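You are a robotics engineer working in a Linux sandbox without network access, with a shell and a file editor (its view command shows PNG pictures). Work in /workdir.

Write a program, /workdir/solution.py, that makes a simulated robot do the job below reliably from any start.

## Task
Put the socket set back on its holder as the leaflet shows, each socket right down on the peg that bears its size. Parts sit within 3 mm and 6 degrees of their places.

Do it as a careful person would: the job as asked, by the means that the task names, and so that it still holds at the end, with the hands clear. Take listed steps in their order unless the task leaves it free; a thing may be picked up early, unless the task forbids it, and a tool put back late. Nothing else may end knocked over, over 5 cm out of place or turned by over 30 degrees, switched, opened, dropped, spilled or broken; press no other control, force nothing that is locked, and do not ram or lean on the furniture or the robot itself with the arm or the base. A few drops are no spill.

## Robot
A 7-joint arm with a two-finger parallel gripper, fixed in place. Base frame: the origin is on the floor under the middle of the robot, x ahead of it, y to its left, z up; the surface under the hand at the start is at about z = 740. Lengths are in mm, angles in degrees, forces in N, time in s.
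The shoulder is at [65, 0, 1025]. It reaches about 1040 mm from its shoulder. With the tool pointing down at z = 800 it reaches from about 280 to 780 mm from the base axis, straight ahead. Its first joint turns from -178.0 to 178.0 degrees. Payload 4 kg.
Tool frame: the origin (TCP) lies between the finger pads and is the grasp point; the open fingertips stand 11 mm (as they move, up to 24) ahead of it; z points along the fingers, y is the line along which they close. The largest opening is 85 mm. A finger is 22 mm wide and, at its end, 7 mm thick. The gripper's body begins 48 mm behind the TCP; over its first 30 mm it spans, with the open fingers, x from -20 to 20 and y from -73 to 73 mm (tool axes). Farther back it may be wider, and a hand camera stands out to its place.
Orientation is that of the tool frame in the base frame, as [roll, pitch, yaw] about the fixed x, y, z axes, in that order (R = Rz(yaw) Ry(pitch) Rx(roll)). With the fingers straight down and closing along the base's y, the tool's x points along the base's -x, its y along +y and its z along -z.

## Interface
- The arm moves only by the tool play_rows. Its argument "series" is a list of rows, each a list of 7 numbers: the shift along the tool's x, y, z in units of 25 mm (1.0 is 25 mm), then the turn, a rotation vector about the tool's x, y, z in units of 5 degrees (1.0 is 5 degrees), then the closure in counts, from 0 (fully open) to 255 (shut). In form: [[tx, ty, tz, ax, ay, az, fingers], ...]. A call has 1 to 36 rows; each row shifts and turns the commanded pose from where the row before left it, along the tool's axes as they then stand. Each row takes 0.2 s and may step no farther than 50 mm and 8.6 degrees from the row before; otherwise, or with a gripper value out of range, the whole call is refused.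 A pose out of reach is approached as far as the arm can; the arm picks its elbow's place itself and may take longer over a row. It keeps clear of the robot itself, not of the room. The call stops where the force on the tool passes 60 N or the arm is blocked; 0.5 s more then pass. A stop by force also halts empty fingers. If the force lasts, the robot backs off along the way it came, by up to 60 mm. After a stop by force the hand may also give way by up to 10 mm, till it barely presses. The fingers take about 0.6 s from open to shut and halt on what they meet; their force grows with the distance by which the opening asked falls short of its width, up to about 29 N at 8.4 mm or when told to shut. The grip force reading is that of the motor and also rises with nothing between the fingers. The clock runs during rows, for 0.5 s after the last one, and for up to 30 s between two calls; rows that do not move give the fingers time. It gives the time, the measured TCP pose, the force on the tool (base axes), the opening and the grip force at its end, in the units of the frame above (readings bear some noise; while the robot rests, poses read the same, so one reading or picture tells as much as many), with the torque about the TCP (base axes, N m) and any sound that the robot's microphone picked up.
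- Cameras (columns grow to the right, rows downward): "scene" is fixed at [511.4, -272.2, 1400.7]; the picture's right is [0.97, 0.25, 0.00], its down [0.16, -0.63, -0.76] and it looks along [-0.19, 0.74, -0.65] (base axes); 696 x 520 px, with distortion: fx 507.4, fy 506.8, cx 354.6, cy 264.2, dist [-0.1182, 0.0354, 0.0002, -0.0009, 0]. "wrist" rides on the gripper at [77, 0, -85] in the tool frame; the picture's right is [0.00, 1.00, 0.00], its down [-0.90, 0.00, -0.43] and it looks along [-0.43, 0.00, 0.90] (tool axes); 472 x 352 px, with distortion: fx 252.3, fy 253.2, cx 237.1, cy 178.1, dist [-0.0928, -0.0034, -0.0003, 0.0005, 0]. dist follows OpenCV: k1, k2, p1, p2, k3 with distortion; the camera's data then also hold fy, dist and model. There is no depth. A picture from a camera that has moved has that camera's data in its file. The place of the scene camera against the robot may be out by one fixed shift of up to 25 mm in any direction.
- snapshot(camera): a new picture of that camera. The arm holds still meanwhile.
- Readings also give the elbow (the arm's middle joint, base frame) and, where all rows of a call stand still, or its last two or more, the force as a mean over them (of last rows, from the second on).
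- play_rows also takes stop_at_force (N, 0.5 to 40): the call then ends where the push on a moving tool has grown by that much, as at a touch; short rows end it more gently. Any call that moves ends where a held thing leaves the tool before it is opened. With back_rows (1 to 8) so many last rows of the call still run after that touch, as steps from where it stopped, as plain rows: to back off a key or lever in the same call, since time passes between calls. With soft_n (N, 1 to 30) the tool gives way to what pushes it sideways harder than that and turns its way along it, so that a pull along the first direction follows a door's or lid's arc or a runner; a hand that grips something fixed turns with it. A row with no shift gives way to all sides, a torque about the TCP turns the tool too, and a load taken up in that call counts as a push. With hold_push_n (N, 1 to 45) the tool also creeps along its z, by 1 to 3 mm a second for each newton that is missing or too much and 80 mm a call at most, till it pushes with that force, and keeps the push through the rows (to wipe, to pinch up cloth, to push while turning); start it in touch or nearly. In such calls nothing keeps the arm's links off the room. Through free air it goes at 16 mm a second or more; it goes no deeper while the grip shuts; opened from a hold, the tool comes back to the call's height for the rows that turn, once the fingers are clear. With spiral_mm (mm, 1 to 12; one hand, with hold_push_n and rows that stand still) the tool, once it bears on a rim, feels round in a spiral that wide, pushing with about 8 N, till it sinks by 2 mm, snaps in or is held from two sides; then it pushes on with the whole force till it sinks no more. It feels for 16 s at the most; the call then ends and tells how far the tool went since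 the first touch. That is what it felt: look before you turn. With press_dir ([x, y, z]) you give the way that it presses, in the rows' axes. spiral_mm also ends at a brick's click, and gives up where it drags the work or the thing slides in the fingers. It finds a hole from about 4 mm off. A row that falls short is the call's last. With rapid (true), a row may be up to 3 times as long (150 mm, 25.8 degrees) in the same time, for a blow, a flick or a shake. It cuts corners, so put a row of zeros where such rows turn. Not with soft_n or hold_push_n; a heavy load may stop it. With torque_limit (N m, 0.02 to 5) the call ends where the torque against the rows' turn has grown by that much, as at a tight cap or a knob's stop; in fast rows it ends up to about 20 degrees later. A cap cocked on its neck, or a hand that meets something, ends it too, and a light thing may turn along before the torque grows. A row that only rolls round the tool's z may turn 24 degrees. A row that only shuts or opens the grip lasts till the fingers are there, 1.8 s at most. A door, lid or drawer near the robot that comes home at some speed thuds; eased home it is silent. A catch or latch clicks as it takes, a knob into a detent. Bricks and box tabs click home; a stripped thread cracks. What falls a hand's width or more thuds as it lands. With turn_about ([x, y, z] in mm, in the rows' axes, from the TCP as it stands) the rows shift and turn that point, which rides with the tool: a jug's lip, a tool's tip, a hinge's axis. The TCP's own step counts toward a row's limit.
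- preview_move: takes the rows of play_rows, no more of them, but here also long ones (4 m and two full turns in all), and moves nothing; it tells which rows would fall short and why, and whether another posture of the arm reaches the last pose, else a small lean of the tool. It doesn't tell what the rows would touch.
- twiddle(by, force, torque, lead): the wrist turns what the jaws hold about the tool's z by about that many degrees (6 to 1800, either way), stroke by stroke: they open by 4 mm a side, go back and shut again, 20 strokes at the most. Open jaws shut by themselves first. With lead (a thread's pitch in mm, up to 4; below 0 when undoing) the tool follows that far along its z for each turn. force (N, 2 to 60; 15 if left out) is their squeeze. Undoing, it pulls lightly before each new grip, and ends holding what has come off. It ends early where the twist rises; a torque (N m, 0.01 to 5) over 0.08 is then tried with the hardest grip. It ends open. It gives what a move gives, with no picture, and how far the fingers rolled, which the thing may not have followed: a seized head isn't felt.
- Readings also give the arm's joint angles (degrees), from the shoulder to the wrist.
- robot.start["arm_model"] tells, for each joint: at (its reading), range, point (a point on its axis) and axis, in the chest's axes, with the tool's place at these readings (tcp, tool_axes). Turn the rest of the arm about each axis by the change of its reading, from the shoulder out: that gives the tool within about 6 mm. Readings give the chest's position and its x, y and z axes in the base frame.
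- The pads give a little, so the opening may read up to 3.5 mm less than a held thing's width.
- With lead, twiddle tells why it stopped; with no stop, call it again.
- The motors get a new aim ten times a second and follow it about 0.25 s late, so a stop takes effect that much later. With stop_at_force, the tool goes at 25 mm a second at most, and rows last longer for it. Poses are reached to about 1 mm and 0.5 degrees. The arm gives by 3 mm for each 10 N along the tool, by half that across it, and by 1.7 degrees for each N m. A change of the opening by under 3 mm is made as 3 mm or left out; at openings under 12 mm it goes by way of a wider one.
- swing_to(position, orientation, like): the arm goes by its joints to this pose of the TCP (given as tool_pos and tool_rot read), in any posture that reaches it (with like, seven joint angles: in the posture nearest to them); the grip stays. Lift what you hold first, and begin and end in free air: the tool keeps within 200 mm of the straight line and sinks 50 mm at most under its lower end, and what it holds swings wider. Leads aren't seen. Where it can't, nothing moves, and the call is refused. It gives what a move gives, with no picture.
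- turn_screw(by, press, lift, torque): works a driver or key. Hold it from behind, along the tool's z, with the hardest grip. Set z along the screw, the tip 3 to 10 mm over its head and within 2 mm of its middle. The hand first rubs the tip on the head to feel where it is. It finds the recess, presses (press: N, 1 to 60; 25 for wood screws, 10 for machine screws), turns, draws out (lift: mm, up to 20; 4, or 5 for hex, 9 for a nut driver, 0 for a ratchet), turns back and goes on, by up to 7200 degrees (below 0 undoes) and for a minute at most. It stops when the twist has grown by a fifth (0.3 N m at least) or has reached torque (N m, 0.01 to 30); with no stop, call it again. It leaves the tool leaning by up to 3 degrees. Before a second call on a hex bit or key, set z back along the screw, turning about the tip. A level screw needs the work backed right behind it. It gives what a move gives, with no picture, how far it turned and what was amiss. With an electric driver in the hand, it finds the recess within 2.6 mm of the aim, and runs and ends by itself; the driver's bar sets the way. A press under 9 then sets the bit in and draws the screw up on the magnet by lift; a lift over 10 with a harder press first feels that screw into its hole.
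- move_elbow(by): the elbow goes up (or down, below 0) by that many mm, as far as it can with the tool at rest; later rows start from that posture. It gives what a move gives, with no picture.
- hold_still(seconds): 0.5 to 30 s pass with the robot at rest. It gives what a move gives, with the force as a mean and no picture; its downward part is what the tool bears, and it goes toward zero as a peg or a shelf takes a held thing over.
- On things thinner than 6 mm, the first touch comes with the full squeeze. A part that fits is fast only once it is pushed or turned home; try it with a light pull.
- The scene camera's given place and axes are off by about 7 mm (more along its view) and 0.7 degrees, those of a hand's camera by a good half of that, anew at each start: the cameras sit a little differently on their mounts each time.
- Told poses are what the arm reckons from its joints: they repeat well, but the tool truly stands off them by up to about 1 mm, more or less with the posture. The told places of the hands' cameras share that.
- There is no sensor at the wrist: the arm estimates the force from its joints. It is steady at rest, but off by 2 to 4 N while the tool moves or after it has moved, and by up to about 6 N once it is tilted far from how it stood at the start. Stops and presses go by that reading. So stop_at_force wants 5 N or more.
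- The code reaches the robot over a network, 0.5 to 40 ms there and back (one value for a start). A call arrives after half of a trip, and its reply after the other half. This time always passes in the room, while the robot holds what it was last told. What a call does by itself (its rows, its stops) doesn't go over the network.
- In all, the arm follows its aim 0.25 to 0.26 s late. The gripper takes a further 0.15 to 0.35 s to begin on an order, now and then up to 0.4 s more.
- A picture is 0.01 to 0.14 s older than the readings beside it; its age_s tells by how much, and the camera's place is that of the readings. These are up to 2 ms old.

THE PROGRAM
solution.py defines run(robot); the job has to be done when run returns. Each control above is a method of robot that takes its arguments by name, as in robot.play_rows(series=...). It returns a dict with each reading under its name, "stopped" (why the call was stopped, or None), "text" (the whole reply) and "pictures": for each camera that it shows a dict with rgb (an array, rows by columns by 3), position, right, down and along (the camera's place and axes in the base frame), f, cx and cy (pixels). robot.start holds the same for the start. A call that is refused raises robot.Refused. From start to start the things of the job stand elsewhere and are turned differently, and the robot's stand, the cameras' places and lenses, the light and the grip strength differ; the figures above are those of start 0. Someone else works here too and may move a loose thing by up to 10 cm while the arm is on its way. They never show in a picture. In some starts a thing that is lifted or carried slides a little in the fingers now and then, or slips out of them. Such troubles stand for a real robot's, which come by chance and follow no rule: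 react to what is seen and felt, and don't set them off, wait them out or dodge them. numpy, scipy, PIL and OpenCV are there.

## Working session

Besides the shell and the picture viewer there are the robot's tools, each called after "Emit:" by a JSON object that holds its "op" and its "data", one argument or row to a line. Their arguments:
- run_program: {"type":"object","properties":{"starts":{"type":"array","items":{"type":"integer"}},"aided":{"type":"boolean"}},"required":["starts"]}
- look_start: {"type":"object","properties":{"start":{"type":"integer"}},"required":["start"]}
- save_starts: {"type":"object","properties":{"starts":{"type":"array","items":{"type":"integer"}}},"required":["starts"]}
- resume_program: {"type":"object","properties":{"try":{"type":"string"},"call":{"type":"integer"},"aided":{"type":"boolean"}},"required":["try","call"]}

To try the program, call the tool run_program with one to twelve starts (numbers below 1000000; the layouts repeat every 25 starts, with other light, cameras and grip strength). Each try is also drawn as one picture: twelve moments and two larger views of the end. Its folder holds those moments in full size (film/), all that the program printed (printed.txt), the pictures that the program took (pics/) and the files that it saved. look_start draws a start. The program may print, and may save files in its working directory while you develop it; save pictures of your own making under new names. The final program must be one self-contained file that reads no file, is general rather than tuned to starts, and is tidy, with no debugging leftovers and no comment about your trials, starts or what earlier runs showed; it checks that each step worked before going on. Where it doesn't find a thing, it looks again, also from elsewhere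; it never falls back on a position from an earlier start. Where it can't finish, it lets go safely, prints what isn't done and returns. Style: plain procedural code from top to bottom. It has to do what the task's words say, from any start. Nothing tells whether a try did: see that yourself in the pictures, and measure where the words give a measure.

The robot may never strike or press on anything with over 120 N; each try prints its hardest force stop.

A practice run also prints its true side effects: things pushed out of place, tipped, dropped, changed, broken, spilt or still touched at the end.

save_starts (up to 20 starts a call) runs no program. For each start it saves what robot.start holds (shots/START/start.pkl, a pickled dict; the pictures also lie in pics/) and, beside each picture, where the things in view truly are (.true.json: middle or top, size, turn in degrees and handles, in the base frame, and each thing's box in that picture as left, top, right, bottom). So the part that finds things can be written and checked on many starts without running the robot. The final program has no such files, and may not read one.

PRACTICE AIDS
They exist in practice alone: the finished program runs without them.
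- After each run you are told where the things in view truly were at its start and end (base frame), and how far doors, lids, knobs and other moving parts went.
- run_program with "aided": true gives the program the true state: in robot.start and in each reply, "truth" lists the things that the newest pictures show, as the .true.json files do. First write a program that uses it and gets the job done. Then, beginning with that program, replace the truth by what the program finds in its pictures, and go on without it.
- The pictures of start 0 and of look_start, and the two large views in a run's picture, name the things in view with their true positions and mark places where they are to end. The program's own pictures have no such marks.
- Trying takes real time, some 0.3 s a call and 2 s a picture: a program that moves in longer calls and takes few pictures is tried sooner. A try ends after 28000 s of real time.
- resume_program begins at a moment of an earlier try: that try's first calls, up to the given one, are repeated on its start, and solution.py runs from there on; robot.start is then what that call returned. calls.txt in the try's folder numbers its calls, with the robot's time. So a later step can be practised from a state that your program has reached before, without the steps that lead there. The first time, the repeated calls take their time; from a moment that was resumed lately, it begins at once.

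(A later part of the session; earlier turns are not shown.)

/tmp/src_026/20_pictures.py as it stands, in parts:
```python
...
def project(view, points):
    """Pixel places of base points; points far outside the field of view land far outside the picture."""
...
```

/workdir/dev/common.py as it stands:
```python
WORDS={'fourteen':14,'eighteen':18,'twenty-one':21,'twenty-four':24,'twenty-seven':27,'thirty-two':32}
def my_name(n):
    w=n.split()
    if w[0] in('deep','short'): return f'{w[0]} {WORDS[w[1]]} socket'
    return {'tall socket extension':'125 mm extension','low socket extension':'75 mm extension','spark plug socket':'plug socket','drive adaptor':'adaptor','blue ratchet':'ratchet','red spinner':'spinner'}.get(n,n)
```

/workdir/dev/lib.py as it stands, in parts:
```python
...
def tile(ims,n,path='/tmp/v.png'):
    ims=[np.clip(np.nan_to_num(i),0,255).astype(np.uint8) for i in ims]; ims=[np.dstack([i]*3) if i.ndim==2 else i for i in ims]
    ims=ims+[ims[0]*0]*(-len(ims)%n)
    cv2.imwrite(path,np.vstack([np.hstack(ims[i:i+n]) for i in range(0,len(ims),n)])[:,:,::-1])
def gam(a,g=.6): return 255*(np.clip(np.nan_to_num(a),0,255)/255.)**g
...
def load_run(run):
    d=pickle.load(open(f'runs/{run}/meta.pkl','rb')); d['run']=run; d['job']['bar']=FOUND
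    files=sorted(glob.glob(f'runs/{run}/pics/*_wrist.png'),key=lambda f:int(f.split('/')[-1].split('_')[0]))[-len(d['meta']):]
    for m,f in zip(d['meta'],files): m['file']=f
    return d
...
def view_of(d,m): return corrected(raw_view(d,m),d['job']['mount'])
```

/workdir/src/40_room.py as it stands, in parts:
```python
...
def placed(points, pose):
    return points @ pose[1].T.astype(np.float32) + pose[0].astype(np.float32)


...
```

```bash
cd /workdir && awk -F'[[|]' '$2>=3690' runs/029_start24/log.txt | grep -v "haul HAUL" | cut -c1-220 | head -60; ls runs/029_start24 runs/029_start24/film; ls runs/029_start24/pics | wc -l
```

```text
[3700|5183] measure_lying ratchet off home [-253.4, -63.1] z 740.0 yaw 98.6
[3700|5183] measure ratchet 3 views [130.0, 574.0, 753.0] axis 53/0 
[3705|5189] plan_grasp home tilt 0 q [84.0, -0.0, 46.0, -31.0] width 13.4 open 25.4 gap 6.4
[3710|5199] take True opening 13.4 q [85.0, 50.0, 1.0, 84.0, -1.0, 46.0, -31.0]
[3719|5212] bear_down 8 left 1.6 xy [-0.2, 0.0] tilt -0 held
[3733|5236] measure_lying ratchet off home [-0.3, -0.4] z 755.1 yaw 0.2
[3733|5236] measure ratchet 3 views [353.0, 439.0, 768.0] axis -45/0 
[3738|5242] plan_grasp home tilt -28 q [75.0, 27.0, 66.0, 47.0] width 13.4 open 18.4 gap 4.2
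[3744|5258] take True opening 14.1 q [74.0, 56.0, 0.0, 75.0, 27.0, 66.0, 47.0]
[3756|5268] bear_down 8 left 4.3 xy [-0.1, 0.4] tilt -28 held
[3763|5273] bear_down 8 left 4.5 xy [-0.5, -0.0] tilt -28 held
[3770|5278] bear_down 8 left 4.4 xy [0.3, 0.0] tilt -28 held
[3776|5282] bear_down 8 left 7.8 xy [-0.5, 0.8] tilt -28 held
[3783|5288] bear_down 8 left 4.5 xy [-0.3, 0.0] tilt -28 held
[3805|5308] bear_down 5 left 2.8 xy [0.5, -0.1] tilt -28 held
[3807|5311] set_down lie q [17.0, 59.0, -0.0, 59.0, -10.0, 88.0, -19.0]
[3817|5328] measure_lying ratchet off home [271.9, -62.8] z 740.0 yaw -140.7
[3817|5328] measure ratchet 3 views [501.0, 202.0, 753.0] axis 174/0 
[3822|5335] plan_grasp home tilt 0 q [94.0, -0.0, 40.0, -29.0] width 13.4 open 25.4 gap 6.4
[3827|5344] take True opening 13.4 q [23.0, 46.0, 0.0, 94.0, -0.0, 40.0, -29.0]
[3837|5359] bear_down 8 left 1.8 xy [0.2, 0.3] tilt 0 held
[3848|5375] measure_lying ratchet off home [0.9, 0.3] z 752.0 yaw -0.4
[3848|5375] measure ratchet 3 views [354.0, 438.0, 765.0] axis -45/0 
[3853|5381] put_back ratchet True
[3865|5391] check_holder not done []
runs/029_start24:
calls.txt
film
film.png
log.txt
meta.pkl
pics
printed.txt
solution.py

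runs/029_start24/film:
00_0s.png
01_81s.png
02_251s.png
03_484s.png
04_914s.png
05_1259s.png
06_1907s.png
07_2625s.png
08_3229s.png
09_3769s.png
10_4631s.png
11_5391s.png
1498
```

```bash
cd /workdir && cat src/35_shapes.py src/36_find.py; grep -h "measure_lying ratchet off home" runs/02[89]*/log.txt | grep -v "z 740" | cut -c1-100
```

```text
# ---------------------------------------------------------------- the things' shapes, laid over pictures

@functools.cache
def rods(name, whole=True):
    """A thing as round rods in its own frame, which begins at the middle of its foot: (end, other end, radius).

    Unless `whole`, the square that stands out on top of some parts is left off.
    """
    if name in TOOLS:
        return [(np.array(a, float), np.array(b, float), radius) for a, b, radius in TOOLS[name]["rods"]]
    kind, _, width, height, drive = PARTS[name].values()
    steps = {"extension": [(26, width / 2), (height - 14, 8)], "adaptor": [(24, width / 2), (29, 8.5)]}.get(
        kind, [(height, width / 2)])
    if whole and steps[-1][0] < height:
        steps.append((height, 0.62 * drive))
    return [(np.array([0.0, 0, low]), np.array([0.0, 0, high]), radius)
            for (low, _), (high, radius) in zip([(0, 0)] + steps, steps)]


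def is_socket(name):
    return name in PARTS and PARTS[name]["kind"] in ("deep", "short", "plug")


def is_stubby(name):
    """Tells whether a thing looks about square from the side."""
    return name in PARTS and PARTS[name]["height"] < 1.5 * PARTS[name]["width"] + 1


def stands(name, pose):
    """Tells whether a thing is a part that stands on one of its ends."""
    return name in PARTS and abs(pose[1][2, 2]) > 0.9


def long_axis(name, pose):
    return pose[1][:, 0 if name in TOOLS else 2]


def middle_of(name, pose):
    return pose[0] + pose[1][:, 2] * (13 if name in TOOLS else PARTS[name]["height"] / 2)


def top_of(name, pose):
    """The middle of a standing part's upper end; for other things their middle."""
    return middle_of(name, pose) + [0, 0, PARTS[name]["height"] / 2 if stands(name, pose) else 0]


def resting(name, place, floor, yaw, tip=0):
    """The pose of a thing on a level floor with its middle over a place. A part may be tipped by 90 or 180 degrees;
    a lying extension sags onto the end of its shank."""
    if tip == 90 and PARTS[name]["kind"] == "extension":
        (_, knee, thick), (_, end, thin) = rods(name, False)
        tip += bearing([end[2] - knee[2], thick - thin])
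    rotation = rot_z(yaw) @ rot_y(tip)
    return (at_height(place - middle_of(name, (0, rotation))[:2], floor - (body_points(name) @ rotation[2]).min()),
            rotation)


def unit(vectors):
    return vectors / np.maximum(np.linalg.norm(vectors, axis=-1, keepdims=True), 1e-9)


def round_contour(shape, eye):
    """Points and directions along the edges of rods that show from an eye; all in the rods' frame."""
    points, directions = [], []
    for a, b, radius in shape:
        axis = unit(b - a)
        across = np.cross(axis, eye - a)
        side = unit(across + [0, 1e-6, 0])
        normals = heading(np.linspace(0, 360, int(radius * 1.6) + 8, endpoint=False)) @ [side, np.cross(axis, side)]
        for end, facing in ((a, -axis), (b, axis)):
            shows = (facing @ (eye - end) > 0) | (normals @ (eye - end) > radius)
            points.append(end + radius * normals[shows])
            directions.append(np.cross(axis, normals[shows]))
        count = int(np.linalg.norm(b - a) * np.linalg.norm(across) / np.linalg.norm(eye - a) / 4)
        if count and np.linalg.norm(across) > 1.2 * radius:
            lean = radius / np.linalg.norm(across)
            for way in (-1, 1):
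                offset = radius * (way * side * np.sqrt(1 - lean ** 2) + lean * np.cross(side, axis))
                points.append(np.linspace(a, b, count + 2)[1:-1] + offset)
                directions.append(np.tile(axis, (count, 1)))
    points, directions = np.concatenate(points), np.concatenate(directions)
    rays = points + np.array([2, 5, 9, 14, 20, 30, 45, 70])[:, None, None] * unit(eye - points)
    hidden = np.zeros(len(points), bool)
    for a, b, radius in shape:
        along = (rays - a) @ unit(b - a)
        within = np.linalg.norm(np.cross(rays - a, unit(b - a)), axis=2) < radius - 0.5
        hidden |= (within & (along > 0.2) & (along < np.linalg.norm(b - a) - 0.2)).any(0)
    return points[~hidden], directions[~hidden]


def polygon(sides, width, height, per_side=6):
    """Points and directions along a level hexagon (a corner on x) or square (a side across x)."""
    normals = heading(np.repeat(90 + 360 / sides * np.arange(sides), per_side))
    directions = normals @ [[0, 1], [-1, 0]]
    along = np.tile(np.linspace(-0.8, 0.8, per_side), sides)[:, None] * np.tan(np.pi / sides)
    return at_height(width / 2 * (normals + along * directions), height), at_height(directions, 0)


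def end_contour(name, top):
    """The hexagon or the square at the top of a part, or the square at its foot."""
    if top:
        return polygon(6 if is_socket(name) else 4, PARTS[name]["drive"], PARTS[name]["height"])
    return polygon(4, SQUARE, 0)


def edge_strength(view, points, directions):
    """How clearly the picture has an edge at each point that runs in its direction; NaN where it shows none of it."""
    pixels = project(view, points)
    dx, dy = np.moveaxis(unit(project(view, points + directions) - pixels), -1, 0)
    edges = pick(view["edges"], pixels)
    return edges[..., 0] * (dy * dy - dx * dx) - edges[..., 1] * 2 * dx * dy


def match(views, name, pose, trials):
    """How well the edges in the views follow a thing's contour, for each trial.

    A trial changes the pose by a shift and a turn (base axes) and spins the hexagon or square alone.
    """
    turns = Rotation.from_rotvec(trials[:, 3:6], degrees=True).as_matrix() @ pose[1]
    spins = turns @ Rotation.from_euler("z", trials[:, 6:], degrees=True).as_matrix()
    positions = (pose[0] + trials[:, :3])[:, None]
    standing = stands(name, pose)
    total, count = np.zeros((2, 1 + standing, len(trials)))
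    for view in views:
        contours = [(*round_contour(rods(name, not standing), (view["position"] - pose[0]) @ pose[1]), turns)]
        if standing:
            contours.append((*end_contour(name, pose[1][2, 2] > 0), spins))
        for i, (points, directions, rotations) in enumerate(contours):
            strength = edge_strength(view, points @ rotations.mT + positions, directions @ rotations.mT)
            total[i] += np.nansum(strength, 1)
            count[i] += np.isfinite(strength).sum(1)
    return np.exp(np.log(np.maximum(total / (count + 4) + 0.1, 0.02)).mean(0)) - 0.1


def changed(pose, trial):
    return pose[0] + trial[:3], Rotation.from_rotvec(trial[3:6], degrees=True).as_matrix() @ pose[1] @ rot_z(trial[6])


def shift_along(direction):
    return np.pad(direction, (0, 4))


def turn_about(pose, pivot, axis):
    """The trial that turns a pose by a degree about an axis through a point."""
    return np.r_[np.radians(np.cross(axis, pose[0] - pivot)), axis, 0]


def search(views, name, pose, moves, steps):
    """The best pose on a grid, and its match: each of the moves is tried in so many steps, from -1 to 1 times."""
    shares = np.array(list(itertools.product(*(np.linspace(-1, 1, n) for n in np.broadcast_to(steps, len(moves))))))
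    trials = shares @ np.array(moves, float)
    scores = match(views, name, pose, trials)
    return changed(pose, trials[scores.argmax()]), scores.max()


# ---------------------------------------------------------------- finding things in many views at once

def level_grid(job, low, high, grain):
    """Base x, y of a grid whose columns and rows run along the holder's u and v."""
    return from_frame(job["holder"], np.dstack(np.meshgrid(*(np.arange(a, b, grain) for a, b in zip(low, high)))))


def on_plate(job, points, margin=0.0):
    u, v = np.moveaxis(into_frame(job["holder"], points), -1, 0)
    return np.max([PLATE_U[0] - u, u - PLATE_U[1], PLATE_V[0] - v, v - PLATE_V[1]], 0) < margin


def colours(views, grid, z):
    """What each view shows of a grid at a level; NaN where it shows nothing."""
    return np.exp([sample(view, view["tones"], at_height(grid, z)) for view in views]) - 15


def bench_colour(job, views):
    """The bench's warmth and brightness, taken round the holder."""
    grid = level_grid(job, (-180, -250), (480, 90), 6)
    seen = colours(views, grid, TABLE)[:, ~on_plate(job, grid, 5)]
    seen = seen[np.isfinite(seen[..., 0])]
    return np.median((seen[:, 0] - seen[:, 2]) / (seen[:, 0] + seen[:, 2] + 1)), np.median(seen)


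def bare_share(job, views, grid):
    """For each place, the share of the views of it that show the bare bench; 1 where there is none."""
    seen = colours(views, grid, TABLE)
    warm, bright = job["bench colour"]
    other = (abs((seen[..., 0] - seen[..., 2]) / (seen[..., 0] + seen[..., 2] + 1) - warm) > 0.05)
    other |= seen.mean(-1) < 0.3 * bright
    return (1 - other.sum(0) / np.maximum(np.isfinite(seen[..., 0]).sum(0), 1)).astype(np.float32)


def metal_share(job, views, points):
    """For each point, the share of the views that show metal or the plug socket's band there: not the bench, the plate
    or its pegs."""
    red, green, blue = np.moveaxis(np.exp([sample(view, view["tones"], points) for view in views]) - 15, -1, 0)
    warm, bright = job["bench colour"]
    colder = warm - (red - blue) / (red + blue + 1)
    metal = np.where((red + green + blue < bright) | (red > 1.6 * green), 1, np.clip(colder / 0.04 - 0.6, 0, 1))
    return np.nansum(metal * np.clip((0.22 - colder) / 0.06, 0, 1), 0) / (np.isfinite(red).sum(0) + 0.1)


def find_leaflet(job, grid, bare, grain):
    """The level frame in the middle of the leaflet's lower edge, or None."""
    offsets = np.dstack(np.meshgrid(*[np.arange(-90, 91) * grain] * 2))
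    behind = into_frame(job["holder"], grid)[..., 1] > PLATE_V[1] + 10
    best, best_score = None, 0.55
    for yaw in range(-25, 26):
        u, v = np.moveaxis(into_frame(np.array([0, 0, yaw]), offsets), -1, 0)
        inside = (abs(u) < LEAFLET_WIDTH / 2) & (v > 0) & (v < 24)
        around = (abs(u) < LEAFLET_WIDTH / 2 + 24) & (abs(v) < 24) & ~inside
        scores = cv2.filter2D(bare, -1, (around / around.sum() - inside / inside.sum()).astype(np.float32)) * behind
        if scores.max() > best_score:
            best, best_score = np.r_[grid.reshape(-1, 2)[scores.argmax()], job["holder"][2] + yaw], scores.max()
    return best


def map_bench(job, views):
    """Notes the leaflet, the rims of other big things on the bench, and the places that are well inside its edges."""
    grain = 3.0
    grid = level_grid(job, (-460, -420), (660, 280), grain)
    job["bench colour"] = bench_colour(job, views)
    bare = bare_share(job, views, grid)
    leaflet = find_leaflet(job, grid, bare, grain)
    if leaflet is None:
        return False
    job["leaflet"] = leaflet, LEAFLET_WIDTH / 2 + 5
    seen = np.isfinite(colours(views, grid, TABLE)[..., 0]).any(0)
    bench = cv2.morphologyEx(((bare > 0.5) & seen).astype(np.uint8), cv2.MORPH_OPEN, np.ones((7, 7)))
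    cv2.fillConvexPoly(bench, cv2.convexHull(cv2.findNonZero(bench)), 1)
    u, v = np.moveaxis(into_frame(leaflet, grid), -1, 0)
    open_bench = (bench > 0) & ~on_plate(job, grid, 6) & ((v < -6) | (abs(u) > LEAFLET_WIDTH / 2 + 6))
    covered = cv2.morphologyEx((bare < 0.4).astype(np.uint8), cv2.MORPH_CLOSE, np.ones((7, 7))) & open_bench
    big = cv2.morphologyEx(covered, cv2.MORPH_OPEN, np.ones((25, 25)))
    job["clutter"] = grid[(big > 0) & (cv2.erode(big, np.ones((3, 3))) == 0)][::2]
    job["bench"] = dict(grid=grid, grain=grain, **{
        area: grain * cv2.distanceTransform(mask.astype(np.uint8), cv2.DIST_L2, 5)
        for area, mask in (("whole", bench), ("open", open_bench & (big == 0)))})
    return True


def read_map(job, image, points):
    """The values at base points of an image that belongs to the bench's grid; 0 outside it."""
    corner, grain = job["bench"]["grid"][0, 0], job["bench"]["grain"]
    return pick(image, (into_frame(job["holder"], points) - into_frame(job["holder"], corner)) / grain, 0.0)


def inset(job, points, area="open"):
    """How far places lie inside the "whole" bench, or inside the "open" bench beside the plate and other big things."""
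    return read_map(job, job["bench"][area], points)


def focus(views, grid, z):
    """The mean of the views' edges on a grid at a level: only what lies at that level stays sharp."""
    total, count = 0, 0.7
    for view in views:
        tones = sample(view, view["tones"], at_height(grid, z))
        total = total + edge_map(tones, 2 / GRAIN, 0.03 * GRAIN)
        count = count + np.isfinite(tones[..., :1])
    return (total / count).astype(np.float32)


def response(edges, kernel):
    """How well a grid's edges follow a kernel, whose angles are twice those of its edges; 0 where it isn't free."""
    field, free = edges
    return free * (cv2.filter2D(field[..., 0], -1, kernel.real) + cv2.filter2D(field[..., 1], -1, kernel.imag))


def kernel_places(reach):
    steps = np.arange(-int(reach / GRAIN) - 3, int(reach / GRAIN) + 4) * GRAIN
    return steps + 1j * steps[:, None]


def ring_strength(edges, radius):
    places = kernel_places(radius)
    weights = np.exp(-(abs(places) - radius) ** 2 / 1.3)
    return response(edges, weights / weights.sum() * np.exp(2j * np.angle(places)))


def dabs(points):
    """For each point a soft dab on a kernel, along the last axis."""
    points = points[:, :2] @ [1, 1j]
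    weights = np.exp(-abs(kernel_places(abs(points).max())[..., None] - points) ** 2 / 4)
    return weights / weights.sum((0, 1))


def outline_strength(edges, points, directions):
    return response(edges, dabs(points) @ -(directions[:, :2] @ [1, 1j]) ** 2 / len(points))


@functools.cache
def section(name):
    """Points on a part's lengthwise section and round it, with weights that give the mean within less that without."""
    inside, outside = [], []
    for a, b, radius in rods(name):
        for z in np.arange(a[2] + 3, b[2] - 2, 5):
            inside += [(0, y, z) for y in np.linspace(3 - radius, radius - 3, 4)]
            outside += [(0, y, z) for y in (-radius - 5, radius + 5)]
    outside += [(0, y, z) for y in np.linspace(-7, 7, 5) for z in (-6, PARTS[name]["height"] + 6)]
    return np.array(inside + outside), np.r_[np.full(len(inside), 1 / len(inside)),
                                             np.full(len(outside), -1 / len(outside))]


def peaks(scores, grid, count):
    """The places of the highest peaks of a map."""
    tops = (scores == cv2.dilate(scores, np.ones((31, 31)))) & (scores > 0.12)
    return grid[tops][np.argsort(-scores[tops])[:count]]


def views_of(views, point, count=8):
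    """The nearest of the views that show a point."""
    showing = [view for view in views if np.isfinite(sample(view, view["tones"], point[None])).all()]
    return sorted(showing, key=lambda view: np.linalg.norm(view["position"] - point))[:count]


def finish_agrees(job, views, name, points):
    """From 1 downwards: how well points on a part are as grey, and as black or as bright, as that part should be."""
    seen = np.exp([sample(view, view["tones"], points) for view in views]) - 15
    seen = seen[np.isfinite(seen[..., 0])]
    if not len(seen):
        return 0.5
    warm, bright = job["bench colour"]
    grey = np.mean(abs((seen[:, 0] - seen[:, 2]) / (seen[:, 0] + seen[:, 2] + 10) - warm + 0.05) < 0.17)
    shade = np.median(seen) / bright
    black = PARTS[name]["kind"] in ("deep", "adaptor")
    return (1 - np.clip((shade - 0.45) / 0.3 if black else (0.42 - shade) / 0.2, 0, 1) / 2) * min(1, grey / 0.7)


def fit_standing(job, views, name, pose, reach, steps=5):
    """The pose and the match of a part that stands within `reach` of a pose, turned any way."""
    half_turn = 30 if is_socket(name) and pose[1][2, 2] > 0 else 45
    pose, _ = search(views, name, pose, [reach * SHIFT_X, reach * SHIFT_Y, half_turn * 5 / 6 * SPIN], (steps, steps, 6))
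    fine = 1.3 * reach / (steps - 1)
    pose, score = search(views, name, pose, [fine * SHIFT_X, fine * SHIFT_Y, half_turn / 6 * SPIN], 3)
    kind, _, width, height, drive = PARTS[name].values()
    radius, z = {"extension": (9.7, 26), "adaptor": (10, 24)}.get(kind, (width / 4 + 0.28 * drive, height))
    rim = at_height(radius * heading(np.arange(0, 360, 20)), z * (pose[1][2, 2] > 0))
    return pose, score * finish_agrees(job, views, name, placed(rim, pose))


def fit_lying(views, name, pose, reach, propped=0.0):
    """The pose and the match of a thing that lies within `reach` of a pose, and up to `propped` higher or lower."""
    per_mm = np.degrees(1 / (110 if name in TOOLS else max(PARTS[name]["height"] / 2, 30)))
    for scale in (1, 0.4, 0.15):
        along, pivot = long_axis(name, pose), middle_of(name, pose)
        across = unit(np.cross(UP, along))
        moves = [reach * shift_along(across), reach * per_mm * turn_about(pose, pivot, UP)]
        pose, _ = search(views, name, pose, scale * np.array(moves), 9)
        if propped:
            moves = [propped * SHIFT_Z, propped * per_mm * turn_about(pose, pivot, across), 2 * shift_along(across)]
            pose, _ = search(views, name, pose, scale * np.array(moves), (7, 7, 3))
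        pose, score = search(views, name, pose, [1.5 * scale * reach * shift_along(along)], 17)
    return pose, score


def floor_at(job, place):
    return np.where(on_plate(job, place), PLATE, TABLE)


def settle_lying(job, views, name, place, yaw, reach):
    """The pose and the match of a thing that lies near a place: flat, unless the plate or its pegs prop it up."""
    pose, score = fit_lying(views, name, resting(name, place, floor_at(job, place), yaw, 90 * (name in PARTS)), reach)
    if on_plate(job, placed(body_points(name), pose)).any():
        propped, propped_score = fit_lying(views, name, raised(pose, 4), 4, 7)
        body = placed(body_points(name), propped)
        if (floor_at(job, body) - body[:, 2]).max() < 3 and propped_score > 1.1 * score:
            pose, score = propped, propped_score
    if name in TOOLS:
        return pose, score
    points, weights = placed(section(name)[0], pose), section(name)[1]
    filled = metal_share(job, views, points) @ weights
    return pose, (score + filled) * 0.46 * finish_agrees(job, views, name, points[weights > 0])


def standing_parts(job, views, name, grid, edges, tips):
    """(pose, match) for each place where the edges hint at a part standing, tipped by one of `tips`."""
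    kind, _, width, height, drive = PARTS[name].values()
    rings = {"extension": [(height, 6.8), (25, 10.8), (25, 8)], "adaptor": [(height, 5.3), (25, 11.3)]}.get(
        kind, [(height, width / 2), (height, 0.525 * drive)])
    for tip in tips:
        strength = np.mean([ring_strength(edges(z), radius) for z, radius in rings], 0)
        for spot in peaks(strength, grid, 14 if kind == "extension" else 9):
            pose = resting(name, spot, floor_at(job, spot), 0, tip)
            showing = views_of(views, top_of(name, pose), 6)
            if len(showing) > 1:
                yield fit_standing(job, showing, name, pose, 2.4)
        rings = [(height, width / 2), (height, 7.2)]


def lying_parts(job, views, name, grid, edges, metal):
    """(pose, match) for each place where the edges and the metal hint at a part lying on its side."""
    flat = resting(name, [0, 0], 0, 0, 90)
    outline, directions = round_contour(rods(name), (900 * UP - flat[0]) @ flat[1])
    points, weights = section(name)
    level = edges(PARTS[name]["width"] / 2)
    yaws = np.arange(0, 180 if is_socket(name) else 360, min(10, 450 / PARTS[name]["height"]))
    strengths = np.array([outline_strength(level, placed(outline, pose), directions @ pose[1].T)
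                          + level[1] * cv2.filter2D(metal, -1, dabs(placed(points, pose)) @ weights) - 0.3
                          for pose in (turned(flat, 0 * UP, yaw) for yaw in yaws)])
    for *spot, yaw in peaks(strengths.max(0), np.dstack([grid, yaws[strengths.argmax(0)]]), 8):
        showing = views_of(views, at_height(spot, PLATE), 6)
        for turn in (0, 90) if is_stubby(name) else (0,):
            if len(showing) > 1:
                yield settle_lying(job, showing, name, np.array(spot), job["holder"][2] + yaw + turn, 5)


def covers(name, pose, points, margin):
    """Tells which places are within a margin of a thing, as seen from above."""
    return np.any([np.hypot(points[..., 0] - x, points[..., 1] - y) < radius + margin
                   for x, y, radius, _ in posts_of(name, pose)], 0)


def find_parts(job, views, names, fallen):
    """Poses of the named parts: upright on the bench or, if `fallen`, any way and also on the plate."""
    grid = level_grid(job, BENCH_LOW, BENCH_HIGH, GRAIN)
    plate = on_plate(job, grid)
    metal = fallen and np.concatenate([metal_share(job, views, at_height(rows, floor_at(job, rows) + 10))
                                       for rows in np.array_split(grid, 6)]).astype(np.float32)
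    free = (inset(job, grid) > 0) | (fallen & on_plate(job, grid, 15))
    for name, pose in job["places"].items():
        free[free] = ~covers(name, pose, grid[free], 6)
    level = functools.cache(lambda z: focus(views, grid, z))

    def edges(height):
        on_bench = level(TABLE + height)
        return (np.where(plate[..., None], level(PLATE + height + 3), on_bench) if fallen else on_bench), free

    found = []
    for name in names:
        fits = [*standing_parts(job, views, name, grid, edges, (0, 180) if fallen and is_socket(name) else (0,)),
                *(lying_parts(job, views, name, grid, edges, metal) if fallen else [])]
        found += [(score, name, pose) for pose, score in fits if score > job["bar"]]
    things, poses, scores = [], {}, np.zeros((len(names), len(found)))
    for score, name, pose in sorted(found, key=lambda fit: -fit[0]):
        same = [i for i, (other, place) in enumerate(things) if covers(other, place, middle_of(name, pose), 7)
                or covers(name, pose, middle_of(other, place), 7)]
        cell = names.index(name), min(same, default=len(things))
        things += [] if same else [(name, pose)]
        if cell not in poses:
            poses[cell], scores[cell] = pose, score
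    return {names[cell[0]]: poses[cell] for cell in zip(*linear_sum_assignment(-scores)) if cell in poses}


def find_tool(job, views, name):
    """The pose of a tool, found by its handle's colour, or None."""
    grid = level_grid(job, BENCH_LOW, BENCH_HIGH, 2.0)
    seen = colours(views, grid, TABLE + 13)
    mean = np.nansum(seen, 0) / np.maximum(np.isfinite(seen).sum(0), 1) + 5
    channel = TOOLS[name]["channel"]
    tint = np.log(mean[..., channel] / mean[..., 1]) + (channel - 1) * job["bench colour"][0]
    mask = cv2.morphologyEx((tint > TOOLS[name]["tint"]).astype(np.uint8), cv2.MORPH_OPEN, np.ones((5, 5)))
    count, labels = cv2.connectedComponents(mask)
    start, end, radius = rods(name)[-2]
    best, best_score = None, job["bar"]
    for label in range(1, count):
        middle, sides, angle = cv2.minAreaRect(grid[labels == label].astype(np.float32))
        if abs(max(sides) - (end - start)[0]) > 25 or min(sides) > 2 * radius + 16:
            continue
        showing = views_of(views, at_height(middle, PLATE), 6)
        for yaw in angle + 90 * (sides[1] > sides[0]) + np.array([0, 180]):
            pose, score = settle_lying(job, showing, name, middle - heading(yaw) * (start + end)[0] / 2, yaw, 8)
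            if score > best_score:
                best, best_score = pose, score
    return best
[1852|2687] measure_lying ratchet off home [0.0, 1.1] z 752.0 yaw 0.0
[1239|1674] measure_lying ratchet off home [-0.9, -0.0] z 752.0 yaw -0.3
[984|1334] measure_lying ratchet off home [0.6, 0.8] z 752.0 yaw -0.4
[1378|1900] measure_lying ratchet off home [-0.6, 1.1] z 752.0 yaw -0.3
[1104|1430] measure_lying ratchet off home [-0.2, 0.8] z 752.0 yaw -0.5
[973|1292] measure_lying ratchet off home [0.0, 0.6] z 752.0 yaw -0.2
[2771|4198] measure_lying ratchet off home [10.1, -6.9] z 762.4 yaw -1.6
[2871|4328] measure_lying ratchet off home [0.5, 0.9] z 752.0 yaw 0.0
[1655|2560] measure_lying ratchet off home [-0.2, 0.2] z 752.0 yaw -0.2
[1911|2941] measure_lying ratchet off home [-0.9, 1.0] z 752.0 yaw -0.3
[2767|4408] measure_lying ratchet off home [0.3, 0.4] z 752.0 yaw -0.5
[1617|2344] measure_lying ratchet off home [-0.0, 1.4] z 752.0 yaw -0.3
[2443|3864] measure_lying ratchet off home [-0.4, -0.6] z 752.0 yaw -0.1
[1583|2384] measure_lying ratchet off home [0.3, -0.2] z 752.0 yaw -0.2
[2334|3374] measure_lying ratchet off home [-1.9, 3.1] z 761.0 yaw -1.8
[2422|3488] measure_lying ratchet off home [0.8, -0.3] z 755.6 yaw -0.2
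[2518|3612] measure_lying ratchet off home [-0.4, -0.7] z 755.7 yaw 0.0
[2622|3749] measure_lying ratchet off home [-0.4, 0.0] z 755.7 yaw -0.2
[2716|3870] measure_lying ratchet off home [0.8, 0.0] z 755.6 yaw -0.5
[2815|4009] measure_lying ratchet off home [-0.7, 0.4] z 755.7 yaw -0.5
[2916|4147] measure_lying ratchet off home [-0.5, 0.4] z 755.4 yaw -0.6
[3018|4297] measure_lying ratchet off home [0.4, -0.2] z 755.7 yaw -0.5
[3181|4533] measure_lying ratchet off home [-1.7, 1.2] z 756.9 yaw -0.6
[3283|4666] measure_lying ratchet off home [0.6, -0.4] z 755.6 yaw -0.0
[3401|4811] measure_lying ratchet off home [-0.3, 0.8] z 756.0 yaw -0.5
[3517|4952] measure_lying ratchet off home [0.9, 0.2] z 755.6 yaw -0.1
[3634|5098] measure_lying ratchet off home [-0.4, 1.3] z 756.7 yaw -0.9
[3733|5236] measure_lying ratchet off home [-0.3, -0.4] z 755.1 yaw 0.2
[3848|5375] measure_lying ratchet off home [0.9, 0.3] z 752.0 yaw -0.4
```

```bash
cd /workdir && sed -n '2408,2424p;3835,3850p' runs/029_start24/calls.txt | cut -c1-150; ls runs/029_start24/pics | sed -n '1,6p'; cat dev/lib.py | head -80
```

```text
2408 3470.4 s play_rows
2409 3471.1 s play_rows
2410 3471.8 s play_rows
2411 3472.6 s play_rows
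2412 3474.0 s play_rows
2413 3475.3 s play_rows
2414 3476.8 s play_rows
2415 3478.7 s swing_to
2416 3478.8 s snapshot
2417 3481.2 s swing_to
2418 3483.5 s swing_to
2419 3483.5 s snapshot
2420 3485.9 s swing_to
2421 3488.3 s swing_to
2422 3488.3 s snapshot
2423 3490.8 s swing_to
2424 3493.2 s swing_to
3835 5357.6 s play_rows
3836 5358.3 s play_rows
3837 5359.0 s play_rows
3838 5360.1 s play_rows
3839 5361.4 s play_rows
3840 5362.8 s play_rows
3841 5365.3 s swing_to
3842 5365.3 s snapshot
3843 5367.7 s swing_to
3844 5370.2 s swing_to
3845 5370.2 s snapshot
3846 5372.5 s swing_to
3847 5375.0 s swing_to
3848 5375.0 s snapshot
3849 5377.5 s swing_to
3850 5379.9 s swing_to
000_scene.json
000_scene.png
000_wrist.json
000_wrist.png
006_wrist.json
006_wrist.png
import sys,time,pickle,json,glob
for f in sorted(glob.glob('src/*.py')): exec(compile(open(f).read(),f,'exec'))
exec(open('dev/common.py').read())
np.set_printoptions(suppress=True,linewidth=200,precision=2)
def unraw(v): return dict(v,pixels=v['rgb'].astype(np.float32))
SETS=['009_start21','010_start22']+[f'011_start{i}' for i in (0,2,5,11,12,15,24,13)]
def data(run):
    d=pickle.load(open(f'cache/{run}.pkl','rb'))
    d['views']=[unraw(v) for v in d['views']]; d['close']={k:[unraw(v) for v in x] for k,x in d['close'].items()}; return d
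def uncorrected(v,mount):
    axes=Rotation.from_rotvec(mount[3:],degrees=True).as_matrix().T@v['axes']
    return dict(v,axes=axes,position=v['position']-mount[:3]@axes)
def tile(ims,n,path='/tmp/v.png'):
    ims=[np.clip(np.nan_to_num(i),0,255).astype(np.uint8) for i in ims]; ims=[np.dstack([i]*3) if i.ndim==2 else i for i in ims]
    ims=ims+[ims[0]*0]*(-len(ims)%n)
    cv2.imwrite(path,np.vstack([np.hstack(ims[i:i+n]) for i in range(0,len(ims),n)])[:,:,::-1])
def gam(a,g=.6): return 255*(np.clip(np.nan_to_num(a),0,255)/255.)**g
def top_patch(v,xy,z,half=26,k=4,yaw=0):
    g=np.arange(-half,half,1/k); U,V=np.meshgrid(g,-g); return sample(v,v['pixels'],at_height(from_frame(np.r_[xy,yaw],np.dstack([U,V])),z),0)
NEW=[1,3,4,6,7,8,9,10,14,16,17,18]
def data2(s,run='012'):
    d=pickle.load(open(f'runs/{run}_start{s}/data.pkl','rb'))
    d['views']=[unraw(v) for v in d['views']]; d['close']={k:[unraw(v) for v in x] for k,x in d['close'].items()}; return d
def load_run(run):
    d=pickle.load(open(f'runs/{run}/meta.pkl','rb')); d['run']=run; d['job']['bar']=FOUND
    files=sorted(glob.glob(f'runs/{run}/pics/*_wrist.png'),key=lambda f:int(f.split('/')[-1].split('_')[0]))[-len(d['meta']):]
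    for m,f in zip(d['meta'],files): m['file']=f
    return d
def raw_view(d,m): return with_edges(prepared(dict(m['cam'],rgb=cv2.imread(m['file'])[:,:,::-1].copy())),m['reading']['opening'])
def view_of(d,m): return corrected(raw_view(d,m),d['job']['mount'])
```

```bash
cd /workdir && cat > /tmp/r.py <<'E'
exec(open('dev/lib.py').read())
d=load_run('029_start24')
print(d['meta'][0].keys())
ms=[m for m in d['meta'] if any(k in m['file'] for k in ('/2416_','/2419_','/2422_','/2417_','/2420_','/2423_','/3842_','/3845_','/3848_','/3843_','/3846_','/3849_'))]
print([m['file'] for m in ms])
tile([gam(cv2.imread(m['file'])[:,:,::-1],.8) for m in ms],3)
E
python /tmp/r.py; ls runs/029_start24/pics | sort -n | tail -30 | head -20
```

```text
dict_keys(['call', 'truth', 'cam', 'reading', 'held', 'grip', 'places', 'done', 'file'])
['runs/029_start24/pics/2419_wrist.png']
3902_wrist.json
3902_wrist.png
3905_wrist.json
3905_wrist.png
3907_wrist.json
3907_wrist.png
3910_wrist.json
3910_wrist.png
3927_wrist.json
3927_wrist.png
3930_wrist.json
3930_wrist.png
3933_wrist.json
3933_wrist.png
3936_wrist.json
3936_wrist.png
3938_wrist.json
3938_wrist.png
3940_wrist.json
3940_wrist.png
```

```bash
cd /workdir && cat > /tmp/r.py <<'E'
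exec(open('dev/lib.py').read())
d=load_run('029_start24')
ms=[m for m in d['meta'] if 2414<=m['call']<=2423 or 3840<=m['call']<=3849]
print([(m['call'],m['file']) for m in ms])
tile([gam(cv2.imread(m['file'])[:,:,::-1],.8) for m in ms],3)
E
python /tmp/r.py
```

```text
[(2416, 'runs/029_start24/pics/2493_wrist.png'), (2419, 'runs/029_start24/pics/2496_wrist.png'), (2422, 'runs/029_start24/pics/2499_wrist.png'), (3842, 'runs/029_start24/pics/3927_wrist.png'), (3845, 'runs/029_start24/pics/3930_wrist.png'), (3848, 'runs/029_start24/pics/3933_wrist.png')]
```

View /tmp/v.png

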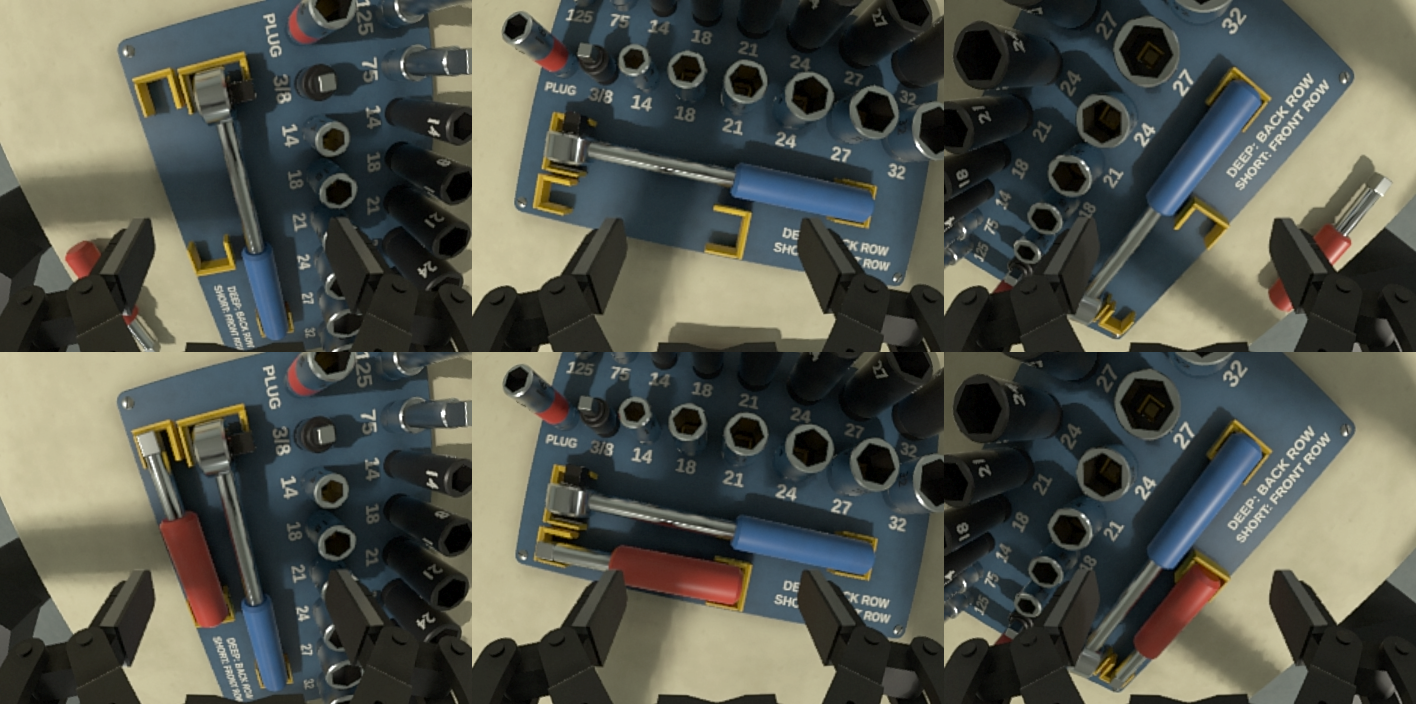

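```bash
cd /workdir && grep -H "INJECT ratchet\|LEFT.*open 0\|ratchet.*FIND\|FIND ratchet" runs/02[0-9]*/log.txt | grep ratchet | cut -c1-150; cat src/10_geometry.py src/40_room.py; cat dev/resume.py dev/hooks.txt | head -150
```

```text
runs/022_start1/log.txt:[2340|3527]   FIND ratchet [282.0, 437.0, 764.0] axis -45/0 true None
runs/022_start7/log.txt:[2332|3331]   FIND ratchet [532.0, 236.0, 752.0] axis -154/0 true None
runs/022_start7/log.txt:[2495|3573]   FIND ratchet [539.0, 239.0, 752.0] axis -154/0 true None
runs/022_start8/log.txt:[1628|2298]   FIND ratchet [446.0, 223.0, 752.0] axis -1/0 true None
runs/028_start18/log.txt:[409|565]   FIND ratchet [40.0, 478.0, 753.0] axis -49/0 true None
runs/029_start12/log.txt:[2653|4021] INJECT ratchet at uv [128.0, -131.0] z 813
runs/029_start12/log.txt:[2713|4106]   FIND ratchet NONE true None
runs/029_start12/log.txt:[2762|4183]   FIND ratchet [388.0, 320.0, 775.0] axis -46/2 true None
runs/029_start24/log.txt:[2264|3263] INJECT ratchet at uv [128.0, -131.0] z 812
runs/029_start24/log.txt:[2324|3355]   FIND ratchet [354.0, 442.0, 768.0] axis -47/-2 true None


# ---------------------------------------------------------------- geometry

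def wrap(angle, period=360.0):
    return (angle + period / 2) % period - period / 2


def heading(angle):
    """The level unit vector (or vectors) at this angle."""
    return np.stack([np.cos(np.radians(angle)), np.sin(np.radians(angle))], -1)


def bearing(vector):
    return np.degrees(np.arctan2(vector[1], vector[0]))


def rot_z(angle):
    c, s = heading(angle)
    return np.array([[c, -s, 0], [s, c, 0], [0, 0, 1]])


def rot_y(angle):
    c, s = heading(angle)
    return np.array([[c, 0, s], [0, 1, 0], [-s, 0, c]])


def at_height(xy, z):
    xy = np.asarray(xy, float)
    return np.concatenate([xy, np.broadcast_to(np.asarray(z, float)[..., None], xy.shape[:-1] + (1,))], -1)


def from_frame(frame, points):
    """Base x, y of points given in a level frame (x, y, yaw)."""
    return np.asarray(points, float) @ rot_z(frame[2])[:2, :2].T + frame[:2]


def into_frame(frame, points):
    return (np.asarray(points, float)[..., :2] - frame[:2]) @ rot_z(frame[2])[:2, :2]


def hand(yaw, tilt):
    """The tool's rotation: the camera's side faces `yaw`, and the fingers lean that way by `tilt`."""
    return rot_z(yaw) @ rot_y(-tilt) @ np.diag([1.0, -1.0, -1.0])


def yaw_and_tilt(rotation):
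    yaw = bearing([-rotation[1, 1], rotation[0, 1]])
    along = rot_z(-yaw) @ rotation[:, 2]
    return yaw, bearing([-along[2], along[0]])


def raised(pose, by):
    return pose[0] + [0, 0, by], pose[1]


def composed(outer, inner):
    return outer[0] + outer[1] @ inner[0], outer[1] @ inner[1]


def inverse(pose):
    return -pose[1].T @ pose[0], pose[1].T


def difference(start, end):
    """The shift and the turn from one pose to another, in the first one's axes."""
    return start[1].T @ (end[0] - start[0]), Rotation.from_matrix(start[1].T @ end[1]).as_rotvec(degrees=True)


def turned(pose, pivot, angle):
    """The pose, turned about the vertical through a point."""
    return pivot + rot_z(angle) @ (pose[0] - pivot), rot_z(angle) @ pose[1]


def outwards(point):
    """The bearing of a point from the robot."""
    return bearing(point[:2] - SHOULDER[:2])


def wrist_of(pose):
    """The place of the wrist, from the shoulder."""
    return pose[0] - WRIST_TO_TCP * pose[1][:, 2] - SHOULDER


def posture(pose):
    """The joint angles that reach a pose with the elbow up, but aside where the mast is in its way."""
    wrist = wrist_of(pose)
    turn = min(bearing(wrist), MOST_TURN)
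    ahead = wrist[:2] @ heading(turn)
    share = (wrist @ wrist + UPPER_ARM ** 2 - FOREARM ** 2) / (2 * UPPER_ARM * np.hypot(ahead, wrist[2]))
    lean = bearing([wrist[2], ahead]) - np.degrees(np.arccos(np.clip(share, -1, 1)))
    upper_arm = rot_z(turn) @ rot_y(lean)
    x, y, z = wrist @ upper_arm - UPPER_ARM * UP
    twist, bend = -bearing([max(x, 1e-3), y]), bearing([z, np.hypot(x, y)])
    rest = (upper_arm @ rot_z(-twist) @ rot_y(bend)).T @ pose[1] @ rot_z(180)
    roll, nod = -bearing(rest[:2, 2]), np.degrees(np.arccos(np.clip(rest[2, 2], -1, 1)))
    if abs(roll) > 115 or nod < 6:
        roll = wrap(roll, 180)
    rest = rot_z(roll) @ rest
    return np.array([turn, lean, twist, bend, roll, bearing(rest[[2, 0], 2]), -bearing(rest[1, 1::-1])])


def pose_of(joints):
    """The pose that joint angles give."""
    upper_arm = rot_z(joints[0]) @ rot_y(joints[1])
    forearm = upper_arm @ rot_z(-joints[2]) @ rot_y(joints[3])
    tool = forearm @ rot_z(-joints[4]) @ rot_y(joints[5]) @ rot_z(180 - joints[6])
    return SHOULDER + UPPER_ARM * upper_arm[:, 2] + FOREARM * forearm[:, 2] + WRIST_TO_TCP * tool[:, 2], tool


def posture_near(pose, joints):
    """A posture that comes close to a pose while the links stay rolled much as they are in the one given."""
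    return least_squares(lambda q: np.r_[*difference(pose_of(q), pose), (q - joints) * [0, 0, 2, 0, 1, 0, 1]], joints).x


def joint_room(pose):
    """Degrees to spare at the joint that is nearest to the end of its working range."""
    joints = posture(pose)
    elbow = UPPER_ARM * heading(joints[1])[1] * heading(joints[0])
    to_mast = np.linalg.norm(np.linspace(elbow, wrist_of(pose)[:2], 8) - MAST, axis=1).min()
    return min(joints[1] - 2, 55 - abs(joints[2]), joints[3] - 14, 142 - joints[3], 113 - joints[5], joints[5] + 80,
               165 - abs(joints[6]), to_mast - 85)


# ---------------------------------------------------------------- room for the hand

def tip_ahead(opening):
    """How far the fingertips stand ahead of the TCP."""
    return np.sqrt(57.5 ** 2 - (opening / 2 - 5.5) ** 2) - 33


@functools.cache
def hand_points(opening):
    """Points on the outside of the hand, in the tool frame."""
    tip, face = tip_ahead(opening), opening / 2
    boxes = [  # one half of the hand: x from, x to, y from, y to, z from, z to, spacing
        (-11, 11, face, face + 7.5, tip - 38, tip, 3.7),
        (-9, 9, face + 7, face + 12.5, tip - 38, tip - 6, 4.5),
        (-17.5, 17.5, face, face + 18, tip - 60, tip - 36, 6),
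        (-14, 14, face + 18, face + 31, tip - 66, tip - 42, 6),
        (-18, 18, 10, 55 + 0.22 * opening, -100, tip - 60, 9),
        (-20, 20, 0, 45, -100, -48, 10),
        (-38, 38, 0, 38, -310, -100, 15),
        (-58, -30, 0, 25, -126, -86, 10),
        (35, 102, 0, 17, -130, -95, 10),
        (58, 102, 0, 17, -118, -70, 9),
        (0, 82, 0, 48, -174, -143, 14)]
    points = []
    for *limits, spacing in boxes:
        low, high = np.array(limits[::2], float), np.array(limits[1::2], float)
        steps = [np.linspace(a, b, 1 + int(np.ceil((b - a) / spacing))) for a, b in zip(low, high)]
        grid = np.stack(np.meshgrid(*steps), -1).reshape(-1, 3)
        points.append(grid[((grid == low) | (grid == high)).any(1)])
    points = np.concatenate(points)
    return np.concatenate([points, points * [1, -1, 1]]).astype(np.float32)


@functools.cache
def body_points(name):
    """Points on the outside of a thing, in its own frame."""
    points = []
    for a, b, radius in rods(name):
        across = np.cross(unit(b - a), [0, 1, 0])
        ring = radius * heading(np.arange(0, 360, 30)) @ [across, [0, 1, 0]]
        points += [middle + ring for middle in np.linspace(a, b, 2 + int(np.linalg.norm(b - a) / 12))]
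    return np.concatenate(points).astype(np.float32)


def posts_of(name, pose):
    """A thing as upright round posts: rows of x, y, radius and top."""
    rows = []
    for a, b, radius in rods(name):
        a, b = pose[0] + pose[1] @ a, pose[0] + pose[1] @ b
        level = np.linalg.norm((b - a)[:2])
        if level < 3:
            rows.append((*b[:2], radius, max(a[2], b[2]) + 17 * (name in TOOLS)))
        else:
            rows += [(x, y, radius, z + radius) for x, y, z in np.linspace(a, b, 2 + int(level / 5))]
    return rows


def posts(job, without=None):
    """All that stands on the bench, as posts."""
    rows = [(*xy, 8.5, PLATE + PEG_HEIGHT) for xy in from_frame(job["holder"], PEGS)]
    rows += [(*xy, 3, PLATE + CRADLE_HEIGHT) for xy in from_frame(job["holder"], CRADLE_WALLS)]
    rows += [(*xy, 5, TABLE + CLUTTER_HEIGHT) for xy in job["clutter"]]
    for name, pose in job["places"].items():
        if name != without:
            rows += posts_of(name, pose)
    return np.array(rows, np.float32)


def room_at(places, obstacles):
    """For each place, the distance to the nearest of the posts, as seen from above."""
    apart = np.linalg.norm(places[:, None, :2] - obstacles[:, :2], axis=2) - obstacles[:, 2]
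    return apart.min(1, initial=1000.0)


def clearance(job, points, obstacles):
    """The least distance from base points to the posts, the bench, the plate and the leaflet."""
    x, y, z = points.T
    middle = points.mean(0)[:2]
    span = np.hypot(x - middle[0], y - middle[1]).max()
    near = obstacles[(np.linalg.norm(obstacles[:, :2] - middle, axis=1) < span + 60) & (obstacles[:, 3] > z.min() - 40)]
    u, v = into_frame(job["holder"], points).T
    gaps = [z - TABLE, np.max([z - PLATE, PLATE_U[0] - u, u - PLATE_U[1], PLATE_V[0] - v, v - PLATE_V[1]], 0)]
    if len(near):
        low = points[z < near[:, 3].max() + 40]
        beside = np.hypot(low[:, :1] - near[:, 0], low[:, 1:2] - near[:, 1]) - near[:, 2]
        above = low[:, 2:] - near[:, 3]
        gaps.append(np.where((beside > 0) & (above > 0), np.hypot(beside, above), np.maximum(beside, above)))
    frame, half_width = job["leaflet"]
    u, v = into_frame(frame, points).T
    in_front = heading(LEAFLET_LEAN) @ [-v, z - TABLE]
    gaps.append(np.max([in_front, z - LEAFLET_TOP, abs(u) - half_width], 0) - 5)
    return min(40.0, *(gap.min() for gap in gaps))


def headroom(job, margin):
    """A map of the lowest levels that keep a margin from all that is on the bench."""
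    grid, (frame, half_width) = job["bench"]["grid"], job["leaflet"]
    u, v = np.moveaxis(into_frame(frame, grid), -1, 0)
    leaflet = np.minimum(TABLE + (v + margin + 12) / np.tan(np.radians(LEAFLET_LEAN)), LEAFLET_TOP + 12 + margin)
    levels = np.maximum(leaflet * (abs(u) < half_width + margin + 8),
                        np.where(on_plate(job, grid, margin), PLATE, TABLE) + margin + 10)
    for x, y, radius, top in posts(job):
        near = (grid[..., 0] - x) ** 2 + (grid[..., 1] - y) ** 2 < (radius + margin) ** 2
        levels[near] = np.maximum(levels[near], top + margin)
    return levels.astype(np.float32)


def placed(points, pose):
    return points @ pose[1].T.astype(np.float32) + pose[0].astype(np.float32)


def ceiling(job):
    """The level above which the hand is clear of the loose things, wherever somebody may have put them."""
    waiting = [PARTS[name]["height"] for name in PARTS if name not in job["done"]]
    return TABLE + max(waiting + [45]) + 14

def restore(robot,run,call):
    import pickle
    d=pickle.load(open(f'/workdir/runs/{run}/meta.pkl','rb')); m=[m for m in d['meta'] if m['call']<=call][-1]
    job=dict(d['job'],bar=FOUND,robot=robot,reading=robot.start,places=m['places'],done=m['done'],held=m['held'],grip=m['grip'])
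    job['aim']=tool_pose(job); job['opening']=SHUT if job['held'] else robot.start['opening']; _J['job']=job
    return job
def _pp(n,p): return f"{_f(middle_of(n,p),0)} axis {bearing(long_axis(n,p)):.0f}/{np.degrees(np.arcsin(long_axis(n,p)[2].clip(-1,1))):.0f}"
_wrap('survey',lambda j,a,k,r:f"{r} holder {_f(j['holder'],2)} mount {_f(j['mount'],2)} missing {[n for n in ORDER if n not in j['places']]}")
def _fm(job,views,fallen):
    miss=[n for n in ORDER if n not in job['places']]; _fm0(job,views,fallen)
    if fallen:
        for n in miss: log('  FIND',n,_pp(n,job['places'][n]) if n in job['places'] else 'NONE','true',_tr(n))
_fm0,find_missing=find_missing,_fm
_wrap('measure',lambda j,a,k,r:f"{a[0]} {len(r[0])} views "+('NONE' if r[1] is None else _pp(a[0],r[1])+' '+_err(a[0],r[1])))
_wrap('measure_lying',lambda j,a,k,r:f"{a[0]} off home {_f(into_frame(j['holder'],r[1][0])-TOOLS[a[0]]['home'])} z {r[1][0][2]:.1f} yaw {wrap(bearing(r[1][1][:,0])-j['holder'][2]):.1f}" if a[0] in TOOLS and r[1] else None)
_wrap('plan_grasp',lambda j,a,k,r:a[1]+' '+('NONE' if r is None else f"tilt {yaw_and_tilt(r[0][1])[1]:.0f} q {_f(posture(r[0])[3:],0)} width {r[1]} open {r[2]} gap {clearance(j,placed(hand_points(round(r[2])),r[0]),posts(j,a[0])):.1f}"))
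_wrap('take',lambda j,a,k,r:f"{r} opening {j['reading']['opening']} q {_f(j['reading']['joint angles'],0)}")
_wrap('seen_in_hand',lambda j,a,k,r:f"{r:.1f} "+_err(j['held'],composed(tool_pose(j),j['grip'])))
_wrap('bear_down',lambda j,a,k,r:f"{a[1]} left {r:.1f} xy {_f((tool_pose(j)[0]-a[0][0])[:2])} tilt {yaw_and_tilt(a[0][1])[1]:.0f} {'held' if j['held'] else 'tips'}")
_wrap('push_home',lambda j,a,k,r:(snapshot(j),f"{a[0]} {r} "+_err(a[0],j['places'][a[0]]))[1])
_wrap('set_down',lambda j,a,k,r:f"{a[0]} q {_f(j['reading']['joint angles'],0)}")
_wrap('put_back',lambda j,a,k,r:f"{a[0]} {r}\n")
_wrap('travel',lambda j,a,k,r:None if r else f"TRAVEL FAILED goal {_f(posture(a[0]),0)} q {_f(j['reading']['joint angles'],0)}")
_wrap('take_stock',lambda j,a,k,r:'done')
_wrap('check_holder',lambda j,a,k,r:f"not done {[n for n in ORDER if n not in j['done']]}")
_wrap('haul',lambda j,a,k,r:None if r else f"HAUL FAILED goal {_f(posture(a[0]),0)} q {_f(j['reading']['joint angles'],0)}")
_wrap('plan_nudge',lambda j,a,k,r:f"NUDGE {a[0]} "+('NONE' if r is None else f"stroke {_f(r[1])} yaw,tilt {_f(yaw_and_tilt(r[0][1]),0)}"))

_wrap('swing',lambda j,a,k,r:None if r else f"SWING FAILED like {_f(a[0],0)} q {_f(j['reading']['joint angles'],0)}")
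_wrap('carry',lambda j,a,k,r:None if r else f"CARRY FAILED uv {_f(into_frame(j['holder'],tool_pose(j)[0]),0)}")
```

```bash
cd /workdir && cat > /tmp/r.py <<'E'
exec(open('dev/lib.py').read())
import re
ims=[]
for run,call in (('029_start24',2392),('029_start12',2871),('029_start12',2771)):
    d=load_run(run)
    ms=[m for m in d['meta'] if m['call']<=call][-3:]
    for m in ms:
        v=view_of(d,m); pose=m['places']['ratchet']
        p=project(v,placed(np.array([[-110,0,13.]]),pose))[0]
        im=cv2.imread(m['file'])[:,:,::-1]
        c=cv2.getRectSubPix(im,(110,110),(float(p[0]),float(p[1])))
        ims.append(gam(cv2.resize(c,None,fx=3,fy=3,interpolation=cv2.INTER_CUBIC),.7))
tile(ims,3)
E
python /tmp/r.py
```

```text
(no output)
```

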